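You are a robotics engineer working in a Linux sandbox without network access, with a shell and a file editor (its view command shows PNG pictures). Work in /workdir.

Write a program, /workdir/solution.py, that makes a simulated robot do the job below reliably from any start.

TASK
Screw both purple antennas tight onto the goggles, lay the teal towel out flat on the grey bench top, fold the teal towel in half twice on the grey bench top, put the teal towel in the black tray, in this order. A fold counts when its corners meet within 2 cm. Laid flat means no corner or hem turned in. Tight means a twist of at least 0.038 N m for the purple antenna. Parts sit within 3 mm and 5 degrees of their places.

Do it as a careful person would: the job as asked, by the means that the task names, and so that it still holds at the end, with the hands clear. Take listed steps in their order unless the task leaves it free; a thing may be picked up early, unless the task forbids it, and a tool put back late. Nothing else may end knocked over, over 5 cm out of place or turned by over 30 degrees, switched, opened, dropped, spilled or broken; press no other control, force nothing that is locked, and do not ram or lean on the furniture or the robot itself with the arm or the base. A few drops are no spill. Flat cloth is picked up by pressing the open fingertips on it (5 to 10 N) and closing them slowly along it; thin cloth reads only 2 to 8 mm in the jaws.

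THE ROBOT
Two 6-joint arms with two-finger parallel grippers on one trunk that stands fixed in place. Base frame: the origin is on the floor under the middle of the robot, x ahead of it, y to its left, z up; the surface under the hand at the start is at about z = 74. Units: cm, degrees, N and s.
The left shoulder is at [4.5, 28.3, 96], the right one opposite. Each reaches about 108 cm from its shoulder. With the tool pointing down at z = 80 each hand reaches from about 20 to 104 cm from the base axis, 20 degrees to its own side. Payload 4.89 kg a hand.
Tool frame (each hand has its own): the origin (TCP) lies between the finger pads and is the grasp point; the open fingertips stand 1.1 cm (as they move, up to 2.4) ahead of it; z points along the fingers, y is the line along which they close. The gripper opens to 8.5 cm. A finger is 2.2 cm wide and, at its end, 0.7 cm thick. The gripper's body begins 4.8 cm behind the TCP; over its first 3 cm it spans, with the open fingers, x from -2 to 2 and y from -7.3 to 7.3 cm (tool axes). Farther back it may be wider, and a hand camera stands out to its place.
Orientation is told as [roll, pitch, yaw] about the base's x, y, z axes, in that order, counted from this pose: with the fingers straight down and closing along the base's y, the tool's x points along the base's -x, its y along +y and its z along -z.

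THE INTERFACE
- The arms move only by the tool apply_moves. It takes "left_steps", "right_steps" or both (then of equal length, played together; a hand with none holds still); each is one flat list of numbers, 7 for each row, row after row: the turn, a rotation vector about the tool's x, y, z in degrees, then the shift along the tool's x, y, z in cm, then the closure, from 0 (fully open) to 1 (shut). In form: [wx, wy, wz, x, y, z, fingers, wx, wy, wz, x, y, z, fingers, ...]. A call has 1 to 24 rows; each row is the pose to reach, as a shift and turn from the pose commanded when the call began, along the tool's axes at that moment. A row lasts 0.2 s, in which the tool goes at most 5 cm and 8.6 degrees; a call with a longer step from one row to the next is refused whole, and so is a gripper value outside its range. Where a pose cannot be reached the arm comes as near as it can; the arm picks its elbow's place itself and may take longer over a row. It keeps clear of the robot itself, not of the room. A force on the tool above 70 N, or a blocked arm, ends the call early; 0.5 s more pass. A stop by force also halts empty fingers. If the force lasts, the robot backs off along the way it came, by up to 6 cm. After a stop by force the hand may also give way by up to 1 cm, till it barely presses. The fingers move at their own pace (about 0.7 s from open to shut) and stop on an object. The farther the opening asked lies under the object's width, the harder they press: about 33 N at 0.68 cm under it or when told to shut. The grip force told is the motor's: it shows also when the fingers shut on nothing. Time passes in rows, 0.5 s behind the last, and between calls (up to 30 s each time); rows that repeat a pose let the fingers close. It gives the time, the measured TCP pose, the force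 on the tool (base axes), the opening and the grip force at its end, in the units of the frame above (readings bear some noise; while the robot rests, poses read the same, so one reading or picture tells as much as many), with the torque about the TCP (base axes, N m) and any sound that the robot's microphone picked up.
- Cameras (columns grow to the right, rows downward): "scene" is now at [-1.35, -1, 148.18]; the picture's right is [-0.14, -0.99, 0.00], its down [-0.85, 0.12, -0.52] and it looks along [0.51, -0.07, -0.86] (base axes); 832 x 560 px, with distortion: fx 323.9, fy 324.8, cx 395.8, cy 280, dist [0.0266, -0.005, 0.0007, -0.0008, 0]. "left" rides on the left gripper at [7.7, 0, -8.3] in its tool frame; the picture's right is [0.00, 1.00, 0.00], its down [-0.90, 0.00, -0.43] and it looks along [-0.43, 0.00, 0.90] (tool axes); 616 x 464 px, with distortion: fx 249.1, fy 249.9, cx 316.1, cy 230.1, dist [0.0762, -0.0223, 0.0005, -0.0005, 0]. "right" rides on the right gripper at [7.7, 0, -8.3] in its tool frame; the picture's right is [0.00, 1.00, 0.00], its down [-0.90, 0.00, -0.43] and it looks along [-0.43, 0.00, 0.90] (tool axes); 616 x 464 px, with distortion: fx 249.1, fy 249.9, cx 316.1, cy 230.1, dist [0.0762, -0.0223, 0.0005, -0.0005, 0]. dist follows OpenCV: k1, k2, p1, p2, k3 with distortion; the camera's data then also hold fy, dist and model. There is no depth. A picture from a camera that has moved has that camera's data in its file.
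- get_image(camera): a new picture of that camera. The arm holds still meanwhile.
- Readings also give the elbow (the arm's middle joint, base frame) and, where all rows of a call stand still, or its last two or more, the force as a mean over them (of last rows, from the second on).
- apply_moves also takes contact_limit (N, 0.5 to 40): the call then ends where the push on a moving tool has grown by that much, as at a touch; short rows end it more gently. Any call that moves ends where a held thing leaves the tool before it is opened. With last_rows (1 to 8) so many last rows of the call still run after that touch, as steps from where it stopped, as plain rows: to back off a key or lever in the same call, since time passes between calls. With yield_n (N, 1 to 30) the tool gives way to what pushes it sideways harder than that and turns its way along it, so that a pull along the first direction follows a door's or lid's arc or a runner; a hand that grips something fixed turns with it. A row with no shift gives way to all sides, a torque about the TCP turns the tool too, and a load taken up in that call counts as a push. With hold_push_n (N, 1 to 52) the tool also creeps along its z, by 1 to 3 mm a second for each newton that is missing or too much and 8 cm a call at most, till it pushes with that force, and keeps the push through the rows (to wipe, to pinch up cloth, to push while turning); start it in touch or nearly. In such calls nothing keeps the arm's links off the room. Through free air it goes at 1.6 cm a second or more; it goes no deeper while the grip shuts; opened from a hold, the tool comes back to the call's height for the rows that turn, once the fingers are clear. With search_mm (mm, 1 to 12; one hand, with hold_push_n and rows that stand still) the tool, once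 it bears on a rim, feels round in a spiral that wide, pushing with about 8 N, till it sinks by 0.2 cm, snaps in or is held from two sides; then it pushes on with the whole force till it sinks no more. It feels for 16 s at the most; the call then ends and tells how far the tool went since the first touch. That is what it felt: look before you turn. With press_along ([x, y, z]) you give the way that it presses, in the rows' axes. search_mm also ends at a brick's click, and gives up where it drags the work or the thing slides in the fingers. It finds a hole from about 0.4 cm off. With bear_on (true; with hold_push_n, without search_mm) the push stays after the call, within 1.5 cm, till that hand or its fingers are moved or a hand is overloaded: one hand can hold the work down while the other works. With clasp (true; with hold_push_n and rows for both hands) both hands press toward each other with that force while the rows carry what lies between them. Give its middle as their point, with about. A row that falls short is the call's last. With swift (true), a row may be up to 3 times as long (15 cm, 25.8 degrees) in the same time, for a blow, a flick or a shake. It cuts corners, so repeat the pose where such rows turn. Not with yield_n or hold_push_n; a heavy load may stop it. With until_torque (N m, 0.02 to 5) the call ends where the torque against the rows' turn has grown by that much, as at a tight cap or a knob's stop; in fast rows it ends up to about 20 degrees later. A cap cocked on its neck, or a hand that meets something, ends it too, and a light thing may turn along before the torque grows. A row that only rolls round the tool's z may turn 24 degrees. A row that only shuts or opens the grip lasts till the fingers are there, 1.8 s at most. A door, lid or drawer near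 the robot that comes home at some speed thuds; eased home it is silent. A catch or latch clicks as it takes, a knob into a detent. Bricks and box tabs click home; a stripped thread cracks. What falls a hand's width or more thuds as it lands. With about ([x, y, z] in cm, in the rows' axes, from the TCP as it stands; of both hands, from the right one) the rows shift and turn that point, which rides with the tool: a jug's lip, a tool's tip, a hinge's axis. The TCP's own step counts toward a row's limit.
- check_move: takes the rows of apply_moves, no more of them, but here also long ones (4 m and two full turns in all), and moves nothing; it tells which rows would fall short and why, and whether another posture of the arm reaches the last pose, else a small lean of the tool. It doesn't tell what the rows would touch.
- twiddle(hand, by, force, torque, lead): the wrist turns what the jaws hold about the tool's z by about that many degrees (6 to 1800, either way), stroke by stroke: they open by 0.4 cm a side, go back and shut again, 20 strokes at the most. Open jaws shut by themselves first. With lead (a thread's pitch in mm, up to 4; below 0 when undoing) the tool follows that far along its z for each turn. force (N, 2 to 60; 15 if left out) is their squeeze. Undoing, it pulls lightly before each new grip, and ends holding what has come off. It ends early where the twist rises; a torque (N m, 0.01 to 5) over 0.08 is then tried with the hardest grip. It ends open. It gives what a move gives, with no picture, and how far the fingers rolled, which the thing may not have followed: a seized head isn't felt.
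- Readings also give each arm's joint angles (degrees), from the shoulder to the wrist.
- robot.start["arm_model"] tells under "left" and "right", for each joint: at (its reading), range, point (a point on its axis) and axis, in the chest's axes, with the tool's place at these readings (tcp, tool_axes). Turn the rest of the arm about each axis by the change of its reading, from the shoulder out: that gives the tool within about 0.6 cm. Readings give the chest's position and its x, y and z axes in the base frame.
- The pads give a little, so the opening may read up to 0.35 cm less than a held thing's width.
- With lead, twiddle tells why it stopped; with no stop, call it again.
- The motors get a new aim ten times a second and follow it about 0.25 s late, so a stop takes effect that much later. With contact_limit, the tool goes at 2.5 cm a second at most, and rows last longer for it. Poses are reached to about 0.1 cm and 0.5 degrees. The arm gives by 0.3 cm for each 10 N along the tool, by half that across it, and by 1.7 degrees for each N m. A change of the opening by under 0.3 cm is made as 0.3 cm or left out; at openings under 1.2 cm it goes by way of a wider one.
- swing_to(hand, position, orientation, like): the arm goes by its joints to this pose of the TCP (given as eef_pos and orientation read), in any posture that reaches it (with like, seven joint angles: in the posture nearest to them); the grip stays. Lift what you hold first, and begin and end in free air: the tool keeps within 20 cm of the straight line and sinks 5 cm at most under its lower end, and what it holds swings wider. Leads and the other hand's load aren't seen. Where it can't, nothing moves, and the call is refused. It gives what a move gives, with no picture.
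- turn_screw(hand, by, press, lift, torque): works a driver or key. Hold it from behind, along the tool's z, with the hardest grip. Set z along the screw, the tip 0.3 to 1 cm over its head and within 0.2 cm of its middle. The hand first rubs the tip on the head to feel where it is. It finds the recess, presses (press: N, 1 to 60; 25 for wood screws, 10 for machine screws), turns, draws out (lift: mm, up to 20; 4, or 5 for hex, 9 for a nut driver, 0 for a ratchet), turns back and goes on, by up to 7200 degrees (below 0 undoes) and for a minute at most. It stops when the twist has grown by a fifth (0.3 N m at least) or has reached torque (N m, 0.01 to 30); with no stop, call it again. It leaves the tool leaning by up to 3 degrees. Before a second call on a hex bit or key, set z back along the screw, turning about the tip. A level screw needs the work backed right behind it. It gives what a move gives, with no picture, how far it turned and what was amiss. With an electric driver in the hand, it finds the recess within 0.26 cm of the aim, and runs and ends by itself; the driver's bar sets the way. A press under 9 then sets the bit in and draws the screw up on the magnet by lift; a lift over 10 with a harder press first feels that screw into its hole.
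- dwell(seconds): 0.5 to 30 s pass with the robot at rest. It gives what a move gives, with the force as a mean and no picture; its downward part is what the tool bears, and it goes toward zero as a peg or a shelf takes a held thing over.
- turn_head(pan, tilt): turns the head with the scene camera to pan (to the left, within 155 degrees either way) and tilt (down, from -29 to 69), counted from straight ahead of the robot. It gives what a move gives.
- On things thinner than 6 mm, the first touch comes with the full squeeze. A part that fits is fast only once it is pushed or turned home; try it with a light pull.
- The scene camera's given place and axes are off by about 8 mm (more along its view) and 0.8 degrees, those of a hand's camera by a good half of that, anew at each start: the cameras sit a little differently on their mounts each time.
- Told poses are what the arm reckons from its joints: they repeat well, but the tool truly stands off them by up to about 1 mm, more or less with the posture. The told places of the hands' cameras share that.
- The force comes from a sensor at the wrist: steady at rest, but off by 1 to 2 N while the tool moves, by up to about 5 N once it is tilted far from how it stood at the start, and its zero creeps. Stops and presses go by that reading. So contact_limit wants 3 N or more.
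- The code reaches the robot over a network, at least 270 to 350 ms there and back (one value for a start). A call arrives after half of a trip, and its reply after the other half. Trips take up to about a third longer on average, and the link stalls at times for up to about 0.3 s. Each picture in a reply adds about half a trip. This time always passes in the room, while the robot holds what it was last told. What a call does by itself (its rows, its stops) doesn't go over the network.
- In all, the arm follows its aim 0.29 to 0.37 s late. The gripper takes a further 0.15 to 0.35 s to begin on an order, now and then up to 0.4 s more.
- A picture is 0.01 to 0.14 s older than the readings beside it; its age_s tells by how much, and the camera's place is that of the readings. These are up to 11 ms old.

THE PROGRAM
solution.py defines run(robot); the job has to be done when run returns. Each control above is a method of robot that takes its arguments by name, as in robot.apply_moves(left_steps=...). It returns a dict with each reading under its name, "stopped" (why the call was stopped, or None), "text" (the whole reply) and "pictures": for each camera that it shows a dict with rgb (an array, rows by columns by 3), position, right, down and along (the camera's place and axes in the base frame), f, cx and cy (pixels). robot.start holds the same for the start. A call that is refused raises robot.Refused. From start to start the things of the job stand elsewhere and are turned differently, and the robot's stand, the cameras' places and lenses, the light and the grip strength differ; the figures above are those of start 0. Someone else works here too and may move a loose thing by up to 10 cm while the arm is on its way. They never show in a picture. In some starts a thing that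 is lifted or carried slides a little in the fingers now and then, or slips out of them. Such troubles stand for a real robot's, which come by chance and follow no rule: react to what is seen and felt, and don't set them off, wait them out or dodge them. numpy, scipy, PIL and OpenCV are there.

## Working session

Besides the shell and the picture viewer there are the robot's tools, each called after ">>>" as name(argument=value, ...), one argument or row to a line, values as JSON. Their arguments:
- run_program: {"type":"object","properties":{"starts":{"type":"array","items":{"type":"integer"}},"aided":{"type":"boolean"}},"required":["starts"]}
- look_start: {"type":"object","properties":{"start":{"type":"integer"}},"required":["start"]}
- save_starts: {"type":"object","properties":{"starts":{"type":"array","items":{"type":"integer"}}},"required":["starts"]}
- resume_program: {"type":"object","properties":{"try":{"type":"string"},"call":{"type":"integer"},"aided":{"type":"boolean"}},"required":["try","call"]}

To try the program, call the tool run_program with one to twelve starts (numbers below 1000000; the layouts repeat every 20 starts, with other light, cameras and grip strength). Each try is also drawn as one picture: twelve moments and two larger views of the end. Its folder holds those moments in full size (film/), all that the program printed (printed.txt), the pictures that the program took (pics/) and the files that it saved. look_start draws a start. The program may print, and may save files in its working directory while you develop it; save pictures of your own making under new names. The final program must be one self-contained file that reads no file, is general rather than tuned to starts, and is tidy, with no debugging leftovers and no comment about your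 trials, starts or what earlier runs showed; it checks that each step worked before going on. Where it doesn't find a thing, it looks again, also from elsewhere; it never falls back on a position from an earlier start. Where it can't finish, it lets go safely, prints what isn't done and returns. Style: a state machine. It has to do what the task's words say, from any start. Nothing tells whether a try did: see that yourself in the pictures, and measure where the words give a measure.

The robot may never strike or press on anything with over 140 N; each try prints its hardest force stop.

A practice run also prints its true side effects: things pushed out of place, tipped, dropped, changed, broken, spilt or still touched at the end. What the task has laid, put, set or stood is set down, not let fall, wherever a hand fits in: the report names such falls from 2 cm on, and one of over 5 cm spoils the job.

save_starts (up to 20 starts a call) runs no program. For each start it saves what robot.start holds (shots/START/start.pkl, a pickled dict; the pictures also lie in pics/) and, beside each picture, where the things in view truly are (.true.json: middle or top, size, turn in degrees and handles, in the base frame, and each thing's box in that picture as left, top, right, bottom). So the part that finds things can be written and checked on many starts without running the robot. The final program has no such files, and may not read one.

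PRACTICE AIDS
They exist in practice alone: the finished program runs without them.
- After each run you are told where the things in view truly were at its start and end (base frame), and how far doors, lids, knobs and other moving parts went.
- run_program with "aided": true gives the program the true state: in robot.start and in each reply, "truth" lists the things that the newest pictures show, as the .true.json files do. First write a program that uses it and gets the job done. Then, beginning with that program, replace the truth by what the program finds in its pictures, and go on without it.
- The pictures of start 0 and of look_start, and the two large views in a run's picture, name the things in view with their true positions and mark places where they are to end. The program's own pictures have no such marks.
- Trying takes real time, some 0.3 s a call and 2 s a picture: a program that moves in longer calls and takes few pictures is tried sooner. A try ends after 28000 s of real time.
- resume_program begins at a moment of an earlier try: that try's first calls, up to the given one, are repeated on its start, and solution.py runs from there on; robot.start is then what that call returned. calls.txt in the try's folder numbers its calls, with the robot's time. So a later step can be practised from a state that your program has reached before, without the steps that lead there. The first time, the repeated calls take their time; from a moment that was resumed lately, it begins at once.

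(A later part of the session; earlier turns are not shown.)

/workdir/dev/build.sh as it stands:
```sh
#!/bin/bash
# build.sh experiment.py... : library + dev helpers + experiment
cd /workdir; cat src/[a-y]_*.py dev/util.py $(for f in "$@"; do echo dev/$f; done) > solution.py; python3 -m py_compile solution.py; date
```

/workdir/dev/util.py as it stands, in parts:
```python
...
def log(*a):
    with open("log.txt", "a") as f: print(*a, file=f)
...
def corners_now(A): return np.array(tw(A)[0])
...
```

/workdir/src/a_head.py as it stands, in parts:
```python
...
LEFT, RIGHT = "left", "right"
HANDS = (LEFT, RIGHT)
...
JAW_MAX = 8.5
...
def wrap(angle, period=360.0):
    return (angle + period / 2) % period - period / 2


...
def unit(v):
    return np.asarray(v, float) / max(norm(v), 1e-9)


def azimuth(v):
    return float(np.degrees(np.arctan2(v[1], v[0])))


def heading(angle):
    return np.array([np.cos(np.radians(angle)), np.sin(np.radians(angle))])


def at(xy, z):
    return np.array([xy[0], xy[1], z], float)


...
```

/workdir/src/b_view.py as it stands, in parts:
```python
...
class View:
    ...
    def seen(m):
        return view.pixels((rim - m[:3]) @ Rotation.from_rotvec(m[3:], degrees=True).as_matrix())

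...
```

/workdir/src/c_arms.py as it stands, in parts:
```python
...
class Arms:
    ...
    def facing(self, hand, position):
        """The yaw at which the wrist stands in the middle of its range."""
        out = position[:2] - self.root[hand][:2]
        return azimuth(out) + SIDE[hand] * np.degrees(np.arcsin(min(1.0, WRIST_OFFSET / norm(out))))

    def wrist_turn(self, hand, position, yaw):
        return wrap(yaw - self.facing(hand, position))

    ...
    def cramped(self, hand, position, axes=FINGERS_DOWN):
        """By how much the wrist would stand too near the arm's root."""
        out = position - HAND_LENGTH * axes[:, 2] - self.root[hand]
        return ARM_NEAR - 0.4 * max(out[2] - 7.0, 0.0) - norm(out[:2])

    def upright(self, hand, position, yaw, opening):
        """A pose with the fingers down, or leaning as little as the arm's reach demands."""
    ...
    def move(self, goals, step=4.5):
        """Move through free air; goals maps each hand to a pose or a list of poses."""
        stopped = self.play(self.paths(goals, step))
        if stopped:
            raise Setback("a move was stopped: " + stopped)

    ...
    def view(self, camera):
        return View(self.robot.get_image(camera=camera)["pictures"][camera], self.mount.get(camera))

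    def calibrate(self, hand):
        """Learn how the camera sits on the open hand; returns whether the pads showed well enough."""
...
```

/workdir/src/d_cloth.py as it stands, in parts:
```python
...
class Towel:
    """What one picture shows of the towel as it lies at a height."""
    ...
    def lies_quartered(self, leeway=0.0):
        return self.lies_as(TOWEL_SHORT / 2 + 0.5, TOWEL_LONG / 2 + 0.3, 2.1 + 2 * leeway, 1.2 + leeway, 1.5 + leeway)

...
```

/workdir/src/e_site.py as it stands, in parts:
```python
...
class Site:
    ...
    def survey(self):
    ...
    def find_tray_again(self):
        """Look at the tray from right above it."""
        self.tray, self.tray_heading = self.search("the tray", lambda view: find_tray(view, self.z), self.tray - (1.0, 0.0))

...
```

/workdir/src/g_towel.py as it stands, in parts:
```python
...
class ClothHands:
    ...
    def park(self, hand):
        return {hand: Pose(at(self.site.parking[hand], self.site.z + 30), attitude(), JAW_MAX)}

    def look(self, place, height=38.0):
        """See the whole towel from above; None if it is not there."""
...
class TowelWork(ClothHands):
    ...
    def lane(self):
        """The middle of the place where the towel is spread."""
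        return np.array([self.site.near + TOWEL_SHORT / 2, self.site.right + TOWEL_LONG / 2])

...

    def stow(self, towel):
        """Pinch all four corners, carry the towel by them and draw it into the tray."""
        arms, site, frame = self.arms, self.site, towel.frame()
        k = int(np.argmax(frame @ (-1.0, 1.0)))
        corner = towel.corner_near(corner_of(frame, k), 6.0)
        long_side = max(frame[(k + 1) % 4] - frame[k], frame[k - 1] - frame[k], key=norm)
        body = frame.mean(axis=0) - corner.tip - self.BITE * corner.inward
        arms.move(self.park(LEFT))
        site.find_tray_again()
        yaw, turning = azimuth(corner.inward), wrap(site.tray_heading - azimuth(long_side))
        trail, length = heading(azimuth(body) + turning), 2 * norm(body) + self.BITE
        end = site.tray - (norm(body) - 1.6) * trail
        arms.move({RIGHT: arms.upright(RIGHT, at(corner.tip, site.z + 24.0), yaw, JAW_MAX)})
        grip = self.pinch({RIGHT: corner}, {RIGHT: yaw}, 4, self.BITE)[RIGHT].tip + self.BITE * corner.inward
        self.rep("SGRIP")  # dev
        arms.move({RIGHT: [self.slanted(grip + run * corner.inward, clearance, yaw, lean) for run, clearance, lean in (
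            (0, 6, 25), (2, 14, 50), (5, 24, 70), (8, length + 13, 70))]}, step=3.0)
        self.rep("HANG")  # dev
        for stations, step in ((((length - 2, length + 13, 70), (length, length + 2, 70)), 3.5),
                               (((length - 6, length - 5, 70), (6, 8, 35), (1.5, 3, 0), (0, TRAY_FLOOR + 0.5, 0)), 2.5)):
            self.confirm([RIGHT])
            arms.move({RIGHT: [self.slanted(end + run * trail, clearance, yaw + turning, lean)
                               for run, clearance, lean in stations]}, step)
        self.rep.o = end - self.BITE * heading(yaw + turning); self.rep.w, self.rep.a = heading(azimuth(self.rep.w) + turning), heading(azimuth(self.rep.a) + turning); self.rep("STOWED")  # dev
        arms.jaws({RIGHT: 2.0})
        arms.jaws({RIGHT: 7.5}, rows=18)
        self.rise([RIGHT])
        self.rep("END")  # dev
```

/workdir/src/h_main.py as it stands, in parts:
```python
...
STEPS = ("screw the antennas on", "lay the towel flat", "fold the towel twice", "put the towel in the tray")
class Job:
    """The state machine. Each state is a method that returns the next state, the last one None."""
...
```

View /workdir/v/t.png

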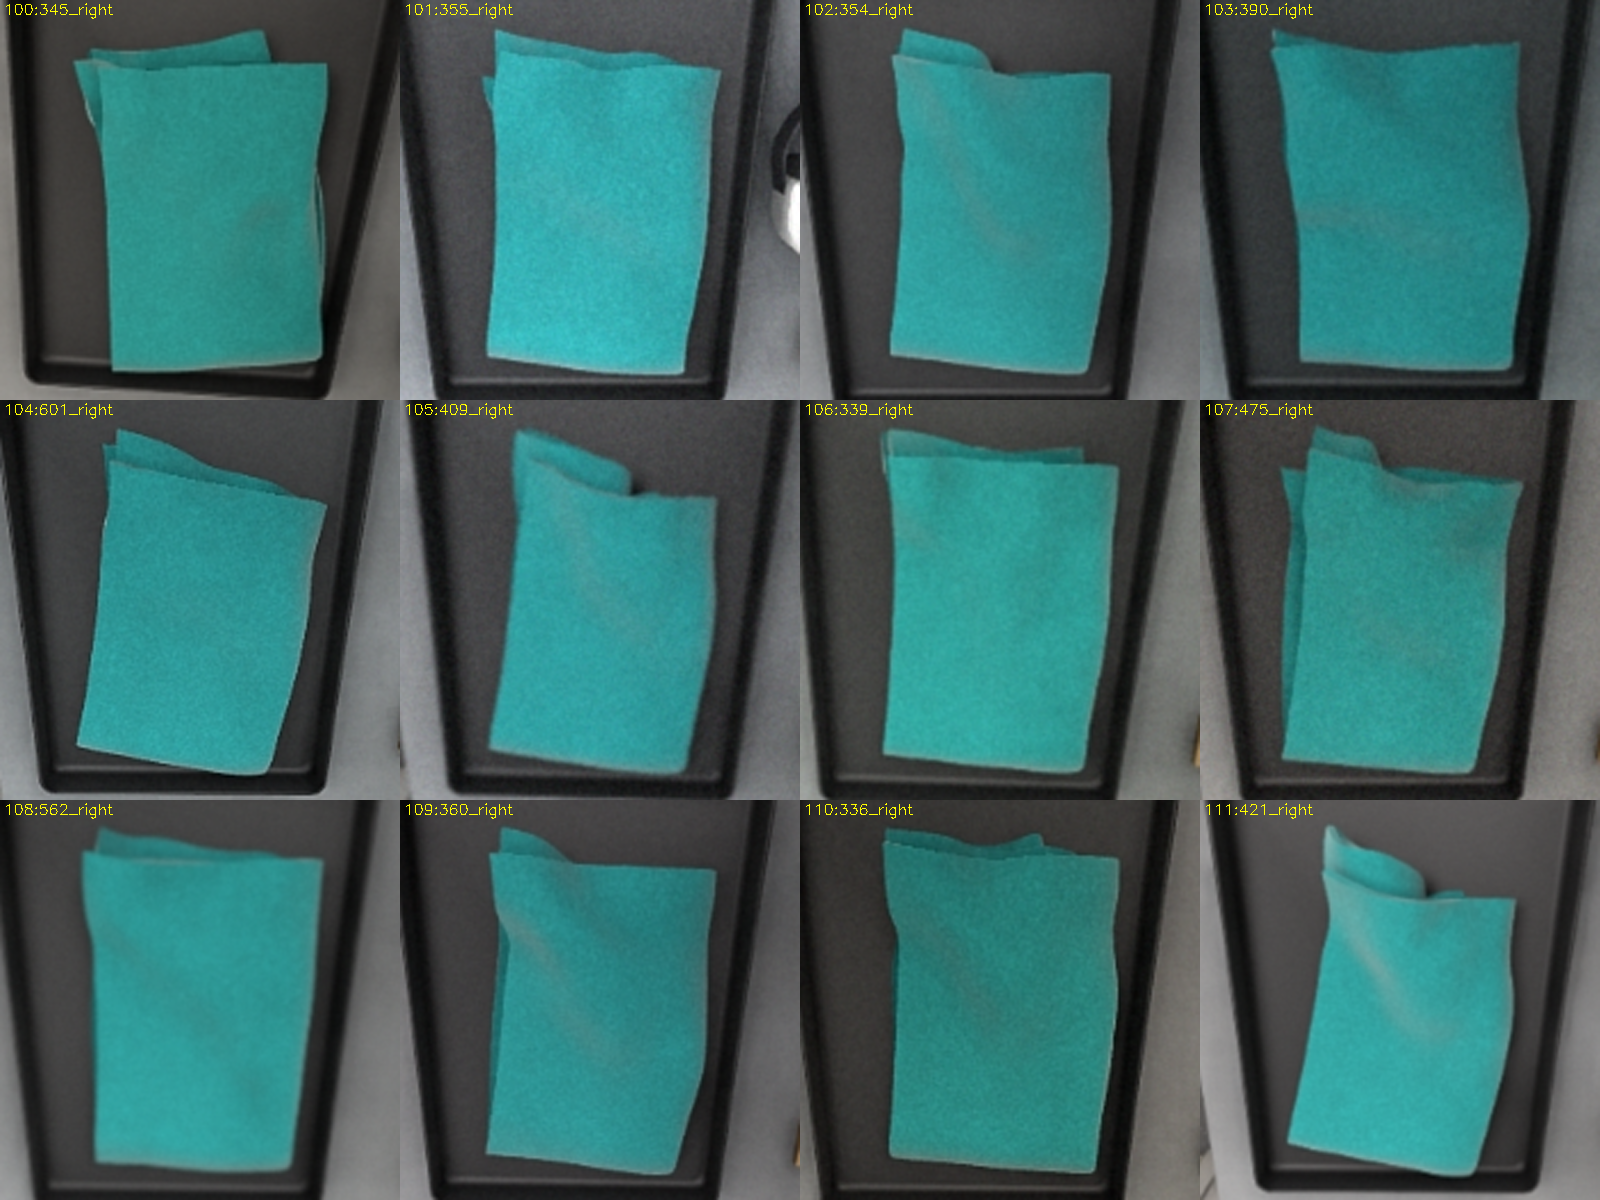

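```bash
cd /workdir; cat > dev/e54.py <<'E'
class TW(TowelWork):
    count = 0
    def ring_views(self, hand, tip, way, tag):
        arms, views = self.arms, []
        sides = sorted((90.0, -90.0), key=lambda s: abs(wrap(azimuth(way) + s - arms.yaw(hand))))
        stations = ((-17, 9), (-9, 0), (0, 17), (0, 8), (9, 9), (18, 9), (18, -1))
        for side, order in zip(sides, (stations, ((9, 0), (0, 0), (17, 9), (9, 9), (0, 17), (0, 8), (-9, 8), (-17, 0)))):
            across = heading(azimuth(way) + side)
            for run, off in order:
                position = at(tip + run * way + (7.7 - off) * across, self.site.z + 13.0)
                if arms.cramped(hand, position) > 8.0: continue
                yaw = arms.facing(hand, position) + np.clip(arms.wrist_turn(hand, position, azimuth(across)), -155, 155)
                arms.move({hand: arms.upright(hand, position, yaw, JAW_MAX)})
                pic = arms.robot.get_image(camera=hand)["pictures"][hand]
                views.append(dict(pic={k: v for k, v in pic.items() if k != "rgb"}, png=cv2.imencode(".png", pic["rgb"])[1], st=(run, off, side)))
        self.count += 1
        pickle.dump(dict(views=views, mount=arms.mount.get(hand), tip=tip, way=way, corners=corners_now(arms), tag=tag, z=self.site.z), open("ring%d.pkl" % self.count, "wb"))
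        self.rep("RING " + tag); log("  views", len(views), "t", arms.reading["t"])
def run(robot):
    job = Job(robot); job.MOST_SETBACKS = 2
    A, site = job.arms, job.site; W = job.cloth = TW(A, site)
    def prepare():
        for h in HANDS: A.calibrate(h)
        A.move(job.cloth.park(LEFT)); site.survey(); job.antennas = 1; job.undone = list(STEPS[1:])
        job.place = site.teal.mean(axis=0) if len(site.teal) else job.cloth.lane(); log("SITE", site.near, site.right, site.front, job.place)
        return job.inspect
    sp, rt = job.spread, job.retrieve
    def spread(): return sp() if A.reading["t"] < 300 else None
    def retrieve(): return rt() if A.reading["t"] < 160 else None
    def stack(towel, toward):
        frame = towel.frame(); k = int(np.argmax(frame @ toward))
        return frame[k], unit(max(frame[(k + 1) % 4] - frame[k], frame[k - 1] - frame[k], key=norm))
    def stow():
        towel = job.towel
        try:
            W.ring_views(LEFT, *stack(towel, (-1.0, 1.0)), "bench")
            for n in range(3):
                W.stow(towel, (-1.0, 1.0) if n == 0 else toward)
                site.find_tray_again(); toward = -heading(site.tray_heading + 45)
                towel = Towel(A.view(RIGHT), site.z + 1.5); seen(towel, "tray")
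                if not towel.lies_quartered(2.0): log("BROKEN"); break
                W.ring_views(RIGHT, *stack(towel, toward), "tray%d" % n)
                if A.reading["t"] > 430: break
        except Setback as e: log("SETBACK", e)
    job.prepare, job.spread, job.retrieve, job.stow = prepare, spread, retrieve, stow
    try: job.run()
    except Exception as e:
        import traceback; log(traceback.format_exc()); print("EXC", e)
E
sed -i 's/    def stow(self, towel):/    def stow(self, towel, toward=(-1.0, 1.0)):/; s/k = int(np.argmax(frame @ (-1.0, 1.0)))/k = int(np.argmax(frame @ toward))/' src/g_towel.py; grep -n "toward" src/g_towel.py | tail -3; dev/build.sh e54.py
```

```text
97:            if not arms.play({hand: [fingertips_at(spot + at((opening - max(before, 1.0)) / 2 * toward, ease * (width == 0)),
459:    def stow(self, towel, toward=(-1.0, 1.0)):
462:        k = int(np.argmax(frame @ toward))
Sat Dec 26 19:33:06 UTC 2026
```

View /workdir/runs/068_start107/pics/475_right.png

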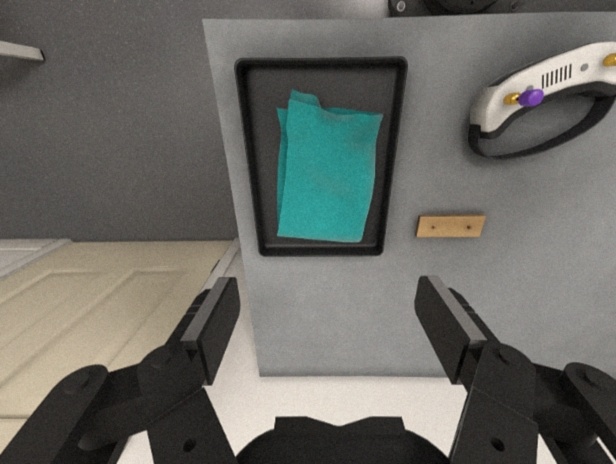

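```bash
cd /workdir; python3 - <<'E'
p='dev/e54.py'; s=open(p).read()
i=s.index("            for n in range(3):"); j=s.index("        except Setback as e: log(")
s=s[:i]+'''            real, again = (site.tray, site.tray_heading), site.find_tray_again
            for n in range(3):
                if n == 2 or A.reading["t"] > 380:
                    site.find_tray_again = again; site.tray, site.tray_heading = real
                    W.stow(towel); site.find_tray_again()
                    towel = Towel(A.view(RIGHT), site.z + 1.5); seen(towel, "tray")
                    W.ring_views(RIGHT, *stack(towel, -heading(site.tray_heading + 45)), "tray%d" % n)
                    break
                site.find_tray_again = lambda: None
                site.tray, site.tray_heading = np.array([max(52.0, site.front + 14), min(site.right + 17.0, 18.0)]), -90.0
                W.stow(towel)
                towel = W.look(site.tray); seen(towel, "again")
                if not towel.lies_quartered(2.0): log("BROKEN"); break
                W.ring_views(LEFT, *stack(towel, (-1.0, 1.0)), "fake%d" % n)
'''+s[j:]
open(p,'w').write(s)
E
sed -i 's/    def stow(self, towel, toward=(-1.0, 1.0)):/    def stow(self, towel):/; s/k = int(np.argmax(frame @ toward))/k = int(np.argmax(frame @ (-1.0, 1.0)))/' src/g_towel.py; dev/build.sh e54.py; ls runs | grep -E "^07[01]" | tr '\n' ' '
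```

```text
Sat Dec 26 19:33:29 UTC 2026
070_start0 070_start1 070_start10 070_start11 070_start13 070_start2 070_start3 070_start4 070_start5 070_start6 070_start7 070_start8 071_start0 071_start10 071_start11 071_start13 071_start14 071_start15 071_start16 071_start17 071_start3 071_start5 071_start6 071_start7 
```

>>> run_program(
  starts=[208,209,210,211,212,213,214,215,216,217,218,219],
  aided=true,
)

```text
start 208: the program ran to its end; ended at 574 s after 283 calls; force stops 0; side effects: none; picture: runs/072_start208/film.png
truly, at the start (base frame, cm): video goggles middle [43.9, -14.5, 76.6], turned 91.0 degrees; purple antenna middle [68.0, -19.1, 74.8], turned -11.0 degrees; purple antenna middle [59.4, -23.6, 75.4], turned 4.0 degrees; teal towel middle [51.7, 3.7, 76.6], its own corners [[50.4, 6.2, 74.3], [44.9, -5.7, 74.4], [57.4, -6.0, 78.8], [44.0, 16.4, 74.3]], 24% lying open; grey bench top top [64.9, 26.0, 74.0], turned -90.0 degrees; black tray top [48.9, -41.8, 74.4], turned -90.0 degrees; antenna holder middle [60.7, -17.5, 74.9], turned -88.0 degrees; black tray middle [48.9, -41.8, 75.7], turned -90.0 degrees
truly, at the end (base frame, cm): video goggles middle [43.9, -14.5, 76.6], turned 91.0 degrees; purple antenna middle [68.0, -19.1, 74.8], turned -11.0 degrees; purple antenna middle [59.4, -23.6, 75.4], turned 4.0 degrees; teal towel middle [48.6, -41.1, 76.4], its own corners [[39.4, -47.3, 74.8], [42.0, -49.6, 75.4], [38.2, -48.5, 77.7], [38.6, -47.7, 76.3]], 22% lying open; grey bench top top [64.9, 26.0, 74.0], turned -90.0 degrees; black tray middle [48.9, -41.8, 75.7], turned -90.0 degrees; antenna holder middle [60.7, -17.5, 74.9], turned -88.0 degrees; folded orange t-shirt middle [49.4, 88.2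, 77.1], turned -89.0 degrees; folded orange t-shirt middle [50.2, 88.7, 75.0], turned -91.0 degrees
not done: put the towel in the tray

start 209: the program ran to its end; ended at 519 s after 249 calls; force stops 0; side effects: none; picture: runs/072_start209/film.png
truly, at the start (base frame, cm): video goggles middle [41.3, -12.8, 76.6], turned 125.0 degrees; purple antenna middle [65.5, -11.7, 74.8], turned -101.0 degrees; purple antenna middle [65.2, -23.1, 74.8], turned -47.0 degrees; teal towel middle [59.8, 7.8, 76.5], its own corners [[59.6, 10.8, 74.3], [50.8, 0.2, 74.6], [67.2, 10.9, 75.0], [56.1, 22.1, 74.3]], 24% lying open; grey bench top top [64.9, 26.0, 74.0], turned -90.0 degrees; black tray top [48.9, -41.8, 74.4], turned -90.0 degrees; antenna holder middle [58.9, -19.0, 74.9], turned -90.0 degrees; black tray middle [48.9, -41.8, 75.7], turned -90.0 degrees
truly, at the end (base frame, cm): video goggles middle [41.3, -12.8, 76.6], turned 125.0 degrees; purple antenna middle [65.5, -11.7, 74.8], turned -101.0 degrees; purple antenna middle [65.2, -23.1, 74.8], turned -47.0 degrees; teal towel middle [49.1, -40.5, 76.0], its own corners [[39.6, -47.9, 76.6], [38.6, -47.8, 76.2], [38.2, -47.2, 76.3], [39.0, -46.8, 74.7]], 24% lying open; grey bench top top [64.9, 26.0, 74.0], turned -90.0 degrees; black tray top [48.9, -41.8, 74.4], turned -90.0 degrees; black tray middle [48.9, -41.8, 75.7], turned -90.0 degrees; antenna holder middle [58.9, -19.0, 74.9], turned -90.0 degrees
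not done: put the towel in the tray

start 210: the program ran to its end; ended at 524 s after 247 calls; force stops 0; side effects: none; picture: runs/072_start210/film.png
truly, at the start (base frame, cm): video goggles middle [47.6, -18.3, 76.6], turned -73.0 degrees; purple antenna middle [70.5, -28.8, 74.8], turned 92.0 degrees; purple antenna middle [62.9, -32.0, 74.8], turned -2.0 degrees; teal towel middle [59.3, 8.0, 76.6], its own corners [[56.9, 11.1, 74.3], [52.6, -2.2, 74.7], [64.9, 13.5, 74.4], [52.4, 19.3, 74.3]], 25% lying open; grey bench top top [69.9, 21.0, 74.0], turned -90.0 degrees; black tray top [53.9, -46.8, 74.4], turned -90.0 degrees; black tray middle [53.9, -46.8, 75.7], turned -90.0 degrees; antenna holder middle [63.9, -24.0, 74.9], turned -90.0 degrees
truly, at the end (base frame, cm): video goggles middle [47.6, -18.3, 76.6], turned -73.0 degrees; purple antenna middle [70.5, -28.8, 74.8], turned 92.0 degrees; purple antenna middle [62.9, -32.0, 74.8], turned -2.0 degrees; teal towel middle [54.3, -45.5, 76.6], its own corners [[44.6, -52.9, 78.2], [44.0, -52.1, 76.8], [44.7, -52.7, 76.2], [45.8, -52.2, 74.9]], 22% lying open; grey bench top top [69.9, 21.0, 74.0], turned -90.0 degrees; black tray middle [53.9, -46.8, 75.7], turned -90.0 degrees; antenna holder middle [63.9, -24.0, 74.9], turned -90.0 degrees; folded orange t-shirt middle [54.4, 83.2, 77.1], turned -89.0 degrees; folded orange t-shirt middle [55.2, 83.7, 75.0], turned -91.0 degrees
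not done: put the towel in the tray

start 211: the program ran to its end; ended at 587 s after 293 calls; force stops 0; side effects: none; picture: runs/072_start211/film.png
truly, at the start (base frame, cm): video goggles middle [46.4, -28.5, 76.6], turned -39.0 degrees; purple antenna middle [67.4, -41.7, 74.8], turned 39.0 degrees; purple antenna middle [60.3, -33.2, 74.8], turned 178.0 degrees; teal towel middle [56.3, -2.4, 76.4], its own corners [[55.4, 1.5, 74.3], [49.9, -11.5, 74.5], [63.7, -10.6, 77.6], [49.2, 11.2, 74.3]], 25% lying open; grey bench top top [69.9, 11.0, 74.0], turned -90.0 degrees; black tray top [53.9, -56.8, 74.4], turned -90.0 degrees; antenna holder middle [63.9, -34.0, 74.9], turned -90.0 degrees; black tray middle [53.9, -56.8, 75.7], turned -90.0 degrees
truly, at the end (base frame, cm): video goggles middle [46.4, -28.5, 76.6], turned -39.0 degrees; purple antenna middle [67.4, -41.7, 74.8], turned 39.0 degrees; purple antenna middle [60.3, -33.2, 74.8], turned 178.0 degrees; teal towel middle [55.0, -56.0, 76.3], its own corners [[45.5, -63.1, 75.6], [46.2, -63.0, 77.2], [46.0, -64.0, 75.3], [45.6, -62.5, 75.2]], 22% lying open; grey bench top top [69.9, 11.0, 74.0], turned -90.0 degrees; black tray top [53.9, -56.8, 74.4], turned -90.0 degrees; black tray middle [53.9, -56.8, 75.7], turned -90.0 degrees; folded orange t-shirt middle [55.2, 73.7, 75.0], turned -91.0 degrees; antenna holder middle [63.9, -34.0, 74.9], turned -90.0 degrees
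not done: put the towel in the tray

start 212: the program ran to its end; ended at 564 s after 274 calls; force stops 0; side effects: none; picture: runs/072_start212/film.png
truly, at the start (base frame, cm): video goggles middle [30.9, -9.5, 76.6], turned 79.0 degrees; purple antenna middle [51.4, -3.9, 74.8], turned 28.0 degrees; purple antenna middle [52.3, -22.7, 74.8], turned -109.0 degrees; teal towel middle [51.4, 15.7, 76.4], its own corners [[50.3, 19.3, 74.3], [42.4, 7.8, 74.6], [59.1, 18.6, 75.6], [47.8, 30.5, 74.3]], 26% lying open; grey bench top top [54.9, 31.0, 74.0], turned -90.0 degrees; black tray top [38.9, -36.8, 74.4], turned -90.0 degrees; antenna holder middle [48.9, -14.0, 74.9], turned -90.0 degrees; black tray middle [38.9, -36.8, 75.7], turned -90.0 degrees
truly, at the end (base frame, cm): video goggles middle [30.9, -9.5, 76.6], turned 79.0 degrees; purple antenna middle [51.4, -3.9, 74.8], turned 28.0 degrees; purple antenna middle [52.3, -22.7, 74.8], turned -109.0 degrees; teal towel middle [39.3, -36.1, 76.0], its own corners [[28.9, -43.1, 74.7], [28.8, -42.1, 75.8], [29.1, -42.6, 76.7], [29.0, -42.6, 77.3]], 24% lying open; grey bench top top [54.9, 31.0, 74.0], turned -90.0 degrees; black tray top [38.9, -36.8, 74.4], turned -90.0 degrees; black tray middle [38.9, -36.8, 75.7], turned -90.0 degrees; antenna holder middle [48.9, -14.0, 74.9], turned -90.0 degrees; folded orange t-shirt middle [40.2, 93.7, 75.0], turned -91.0 degrees
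not done: put the towel in the tray

start 213: the program ran to its end; ended at 537 s after 262 calls; force stops 0; side effects: none; picture: runs/072_start213/film.png
truly, at the start (base frame, cm): video goggles middle [43.9, -18.8, 76.6], turned 122.0 degrees; purple antenna middle [66.5, -29.8, 74.8], turned 18.0 degrees; purple antenna middle [67.0, -21.3, 74.8], turned 93.0 degrees; teal towel middle [55.8, 8.0, 76.5], its own corners [[54.5, 11.2, 74.3], [48.4, -1.1, 74.6], [63.2, -0.5, 75.5], [49.0, 21.0, 74.3]], 25% lying open; grey bench top top [64.9, 21.0, 74.0], turned -90.0 degrees; black tray top [48.9, -46.8, 74.4], turned -90.0 degrees; antenna holder middle [58.9, -24.0, 74.9], turned -90.0 degrees; black tray middle [48.9, -46.8, 75.7], turned -90.0 degrees
truly, at the end (base frame, cm): video goggles middle [43.9, -18.8, 76.6], turned 122.0 degrees; purple antenna middle [66.5, -29.8, 74.8], turned 18.0 degrees; purple antenna middle [67.0, -21.3, 74.8], turned 93.0 degrees; teal towel middle [48.9, -45.6, 76.1], its own corners [[40.6, -53.7, 74.7], [39.3, -53.0, 74.9], [38.6, -52.6, 75.7], [39.0, -52.3, 76.8]], 24% lying open; grey bench top top [64.9, 21.0, 74.0], turned -90.0 degrees; black tray top [48.9, -46.8, 74.4], turned -90.0 degrees; black tray middle [48.9, -46.8, 75.7], turned -90.0 degrees; antenna holder middle [58.9, -24.0, 74.9], turned -90.0 degrees; folded orange t-shirt middle [49.4, 83.2, 77.1], turned -89.0 degrees; folded orange t-shirt middle [50.2, 83.7, 75.0], turned -91.0 degrees
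not done: put the towel in the tray

start 214: the program ran to its end; ended at 595 s after 292 calls; force stops 0; side effects: none; picture: runs/072_start214/film.png
truly, at the start (base frame, cm): video goggles middle [49.6, -26.7, 76.6], turned 130.0 degrees; purple antenna middle [78.3, -28.1, 74.8], turned -80.0 degrees; purple antenna middle [61.1, -37.1, 74.8], turned 40.0 degrees; teal towel middle [68.0, -9.2, 76.5], its own corners [[66.9, -6.7, 74.3], [59.9, -17.9, 74.6], [77.8, -15.7, 74.9], [61.5, 3.1, 74.3]], 26% lying open; grey bench top top [74.9, 11.0, 74.0], turned -90.0 degrees; black tray top [58.9, -56.8, 74.4], turned -90.0 degrees; antenna holder middle [68.9, -34.0, 74.9], turned -90.0 degrees; black tray middle [58.9, -56.8, 75.7], turned -90.0 degrees
truly, at the end (base frame, cm): video goggles middle [49.6, -26.7, 76.6], turned 130.0 degrees; purple antenna middle [78.3, -28.1, 74.8], turned -80.0 degrees; purple antenna middle [61.1, -37.1, 74.8], turned 40.0 degrees; teal towel middle [59.9, -55.6, 76.3], its own corners [[50.5, -62.5, 75.1], [51.2, -63.4, 76.7], [50.4, -63.8, 77.8], [50.5, -62.8, 79.4]], 22% lying open; grey bench top top [74.9, 11.0, 74.0], turned -90.0 degrees; black tray middle [58.9, -56.8, 75.7], turned -90.0 degrees; folded orange t-shirt middle [59.3, 73.2, 77.1], turned -89.0 degrees; folded orange t-shirt middle [60.2, 73.7, 75.0], turned -91.0 degrees; antenna holder middle [68.9, -34.0, 74.9], turned -90.0 degrees
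not done: put the towel in the tray

start 215: the program ran to its end; ended at 506 s after 240 calls; force stops 1, the hardest at 70 N; side effects: none; picture: runs/072_start215/film.png
truly, at the start (base frame, cm): video goggles middle [31.9, -14.1, 76.6], turned 59.0 degrees; purple antenna middle [37.7, -31.7, 74.8], turned -1.0 degrees; purple antenna middle [30.6, -32.5, 74.8], turned 91.0 degrees; teal towel middle [50.1, 7.8, 76.4], its own corners [[48.9, 10.1, 74.3], [41.2, -0.4, 74.9], [56.9, -1.1, 77.0], [43.2, 17.7, 74.3]], 25% lying open; grey bench top top [54.9, 21.0, 74.0], turned -90.0 degrees; black tray top [38.9, -46.8, 74.4], turned -90.0 degrees; antenna holder middle [48.9, -24.0, 74.9], turned -90.0 degrees; black tray middle [38.9, -46.8, 75.7], turned -90.0 degrees
truly, at the end (base frame, cm): video goggles middle [31.9, -14.1, 76.6], turned 59.0 degrees; purple antenna middle [37.7, -31.7, 74.8], turned -1.0 degrees; purple antenna middle [30.6, -32.5, 74.8], turned 91.0 degrees; teal towel middle [40.8, -45.6, 76.1], its own corners [[30.8, -52.7, 76.5], [31.0, -52.6, 76.0], [31.3, -52.9, 75.5], [30.8, -51.6, 74.7]], 25% lying open; grey bench top top [54.9, 21.0, 74.0], turned -90.0 degrees; black tray top [38.9, -46.8, 74.4], turned -90.0 degrees; antenna holder middle [48.9, -24.0, 74.9], turned -90.0 degrees; black tray middle [38.9, -46.8, 75.7], turned -90.0 degrees; folded orange t-shirt middle [39.3, 83.2, 77.1], turned -89.0 degrees; folded orange t-shirt middle [40.2, 83.7, 75.0], turned -91.0 degrees
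not done: put the towel in the tray

start 216: the program ran to its end; ended at 317 s after 147 calls; force stops 0; side effects: none; picture: runs/072_start216/film.png
truly, at the start (base frame, cm): video goggles middle [39.0, -25.7, 76.6], turned 105.0 degrees; purple antenna middle [56.0, -24.4, 74.8], turned -120.0 degrees; purple antenna middle [48.7, -41.6, 74.8], turned 94.0 degrees; teal towel middle [45.8, -9.3, 76.7], its own corners [[45.2, -7.4, 74.3], [36.9, -17.2, 74.8], [54.7, -9.9, 76.0], [40.6, 4.2, 74.3]], 23% lying open; grey bench top top [59.9, 11.0, 74.0], turned -90.0 degrees; black tray top [43.9, -56.8, 74.4], turned -90.0 degrees; black tray middle [43.9, -56.8, 75.7], turned -90.0 degrees; antenna holder middle [53.9, -34.0, 74.9], turned -90.0 degrees
truly, at the end (base frame, cm): video goggles middle [39.0, -25.7, 76.6], turned 105.0 degrees; purple antenna middle [56.0, -24.4, 74.8], turned -120.0 degrees; purple antenna middle [48.7, -41.6, 74.8], turned 94.0 degrees; teal towel middle [56.1, 14.1, 74.4], its own corners [[73.8, -3.4, 74.3], [44.8, -8.4, 74.3], [41.2, 35.2, 74.3], [70.9, 35.0, 75.1]], 93% lying open; grey bench top top [59.9, 11.0, 74.0], turned -90.0 degrees; black tray top [43.9, -56.8, 74.4], turned -90.0 degrees; folded orange t-shirt middle [44.3, 73.2, 77.1], turned -89.0 degrees; antenna holder middle [53.9, -34.0, 74.9], turned -90.0 degrees; folded orange t-shirt middle [45.2, 73.7, 75.0], turned -91.0 degrees; black tray middle [43.9, -56.8, 75.7], turned -90.0 degrees
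not done: lay the towel flat, fold the towel twice, put the towel in the tray

start 217: the program ran to its end; ended at 522 s after 258 calls; force stops 0; side effects: none; picture: runs/072_start217/film.png
truly, at the start (base frame, cm): video goggles middle [35.4, -25.6, 76.6], turned 1.0 degrees; purple antenna middle [46.6, -14.6, 74.8], turned 59.0 degrees; purple antenna middle [57.6, -21.1, 74.8], turned 7.0 degrees; teal towel middle [53.0, -1.1, 76.6], its own corners [[52.4, 1.2, 74.3], [44.0, -9.0, 74.7], [60.8, -0.2, 75.3], [49.3, 14.2, 74.3]], 25% lying open; grey bench top top [59.9, 21.0, 74.0], turned -90.0 degrees; black tray top [43.9, -46.8, 74.4], turned -90.0 degrees; antenna holder middle [53.9, -24.0, 74.9], turned -90.0 degrees; black tray middle [43.9, -46.8, 75.7], turned -90.0 degrees
truly, at the end (base frame, cm): video goggles middle [35.4, -25.6, 76.6], turned 1.0 degrees; purple antenna middle [46.6, -14.6, 74.8], turned 59.0 degrees; purple antenna middle [57.6, -21.1, 74.8], turned 7.0 degrees; teal towel middle [45.1, -46.5, 76.4], its own corners [[36.9, -53.5, 75.1], [37.3, -53.0, 74.7], [36.0, -53.3, 76.4], [36.2, -53.4, 75.9]], 23% lying open; grey bench top top [59.9, 21.0, 74.0], turned -90.0 degrees; black tray middle [43.9, -46.8, 75.7], turned -90.0 degrees; folded orange t-shirt middle [44.4, 83.2, 77.1], turned -89.0 degrees; antenna holder middle [53.9, -24.0, 74.9], turned -90.0 degrees; folded orange t-shirt middle [45.2, 83.7, 75.0], turned -91.0 degrees
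not done: put the towel in the tray

start 218: the program ran to its end; ended at 552 s after 278 calls; force stops 0; side effects: none; picture: runs/072_start218/film.png
truly, at the start (base frame, cm): video goggles middle [53.7, -29.3, 76.6], turned -86.0 degrees; purple antenna middle [69.8, -25.4, 74.8], turned -149.0 degrees; purple antenna middle [70.2, -30.8, 74.8], turned -133.0 degrees; teal towel middle [63.6, -0.2, 76.5], its own corners [[63.4, 2.5, 74.3], [54.5, -7.7, 74.7], [71.4, -0.4, 76.1], [60.7, 15.6, 74.3]], 25% lying open; grey bench top top [69.9, 11.0, 74.0], turned -90.0 degrees; black tray top [53.9, -56.8, 74.4], turned -90.0 degrees; antenna holder middle [63.9, -34.0, 74.9], turned -90.0 degrees; black tray middle [53.9, -56.8, 75.7], turned -90.0 degrees
truly, at the end (base frame, cm): video goggles middle [53.7, -29.3, 76.6], turned -86.0 degrees; purple antenna middle [69.8, -25.4, 74.8], turned -149.0 degrees; purple antenna middle [70.2, -30.8, 74.8], turned -133.0 degrees; teal towel middle [55.5, -56.0, 75.8], its own corners [[45.5, -62.9, 75.7], [45.5, -63.4, 76.5], [44.4, -61.7, 76.3], [45.6, -61.1, 78.4]], 24% lying open; grey bench top top [69.9, 11.0, 74.0], turned -90.0 degrees; black tray top [53.9, -56.8, 74.4], turned -90.0 degrees; folded orange t-shirt middle [54.4, 73.2, 77.1], turned -89.0 degrees; black tray middle [53.9, -56.8, 75.7], turned -90.0 degrees; folded orange t-shirt middle [55.2, 73.7, 75.0], turned -91.0 degrees; antenna holder middle [63.9, -34.0, 74.9], turned -90.0 degrees
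setback: a move was stopped: stopped in row 16 (left hand): the held thing left
not done: put the towel in the tray

start 219: the program ran to its end; ended at 519 s after 263 calls; force stops 0; side effects: none; picture: runs/072_start219/film.png
truly, at the start (base frame, cm): video goggles middle [55.5, -4.1, 76.6], turned 6.0 degrees; purple antenna middle [47.2, -15.0, 74.8], turned -129.0 degrees; purple antenna middle [76.9, -23.5, 74.8], turned -114.0 degrees; teal towel middle [61.7, 16.2, 76.4], its own corners [[60.7, 19.0, 74.3], [54.9, 6.8, 74.7], [67.4, 7.7, 78.3], [57.9, 31.0, 74.3]], 23% lying open; grey bench top top [74.9, 31.0, 74.0], turned -90.0 degrees; black tray top [58.9, -36.8, 74.4], turned -90.0 degrees; antenna holder middle [68.9, -14.0, 74.9], turned -90.0 degrees; black tray middle [58.9, -36.8, 75.7], turned -90.0 degrees
truly, at the end (base frame, cm): video goggles middle [55.5, -4.1, 76.6], turned 6.0 degrees; purple antenna middle [47.2, -15.0, 74.8], turned -129.0 degrees; purple antenna middle [76.9, -23.5, 74.8], turned -114.0 degrees; teal towel middle [60.0, -35.5, 76.1], its own corners [[49.8, -42.2, 77.6], [49.6, -41.9, 76.9], [49.3, -41.1, 75.9], [49.7, -41.6, 75.8]], 24% lying open; grey bench top top [74.9, 31.0, 74.0], turned -90.0 degrees; black tray top [58.9, -36.8, 74.4], turned -90.0 degrees; black tray middle [58.9, -36.8, 75.7], turned -90.0 degrees; antenna holder middle [68.9, -14.0, 74.9], turned -90.0 degrees
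setback: a move was stopped: the arm fell short
setback: a move was stopped: the arm fell short
not done: put the towel in the tray
```

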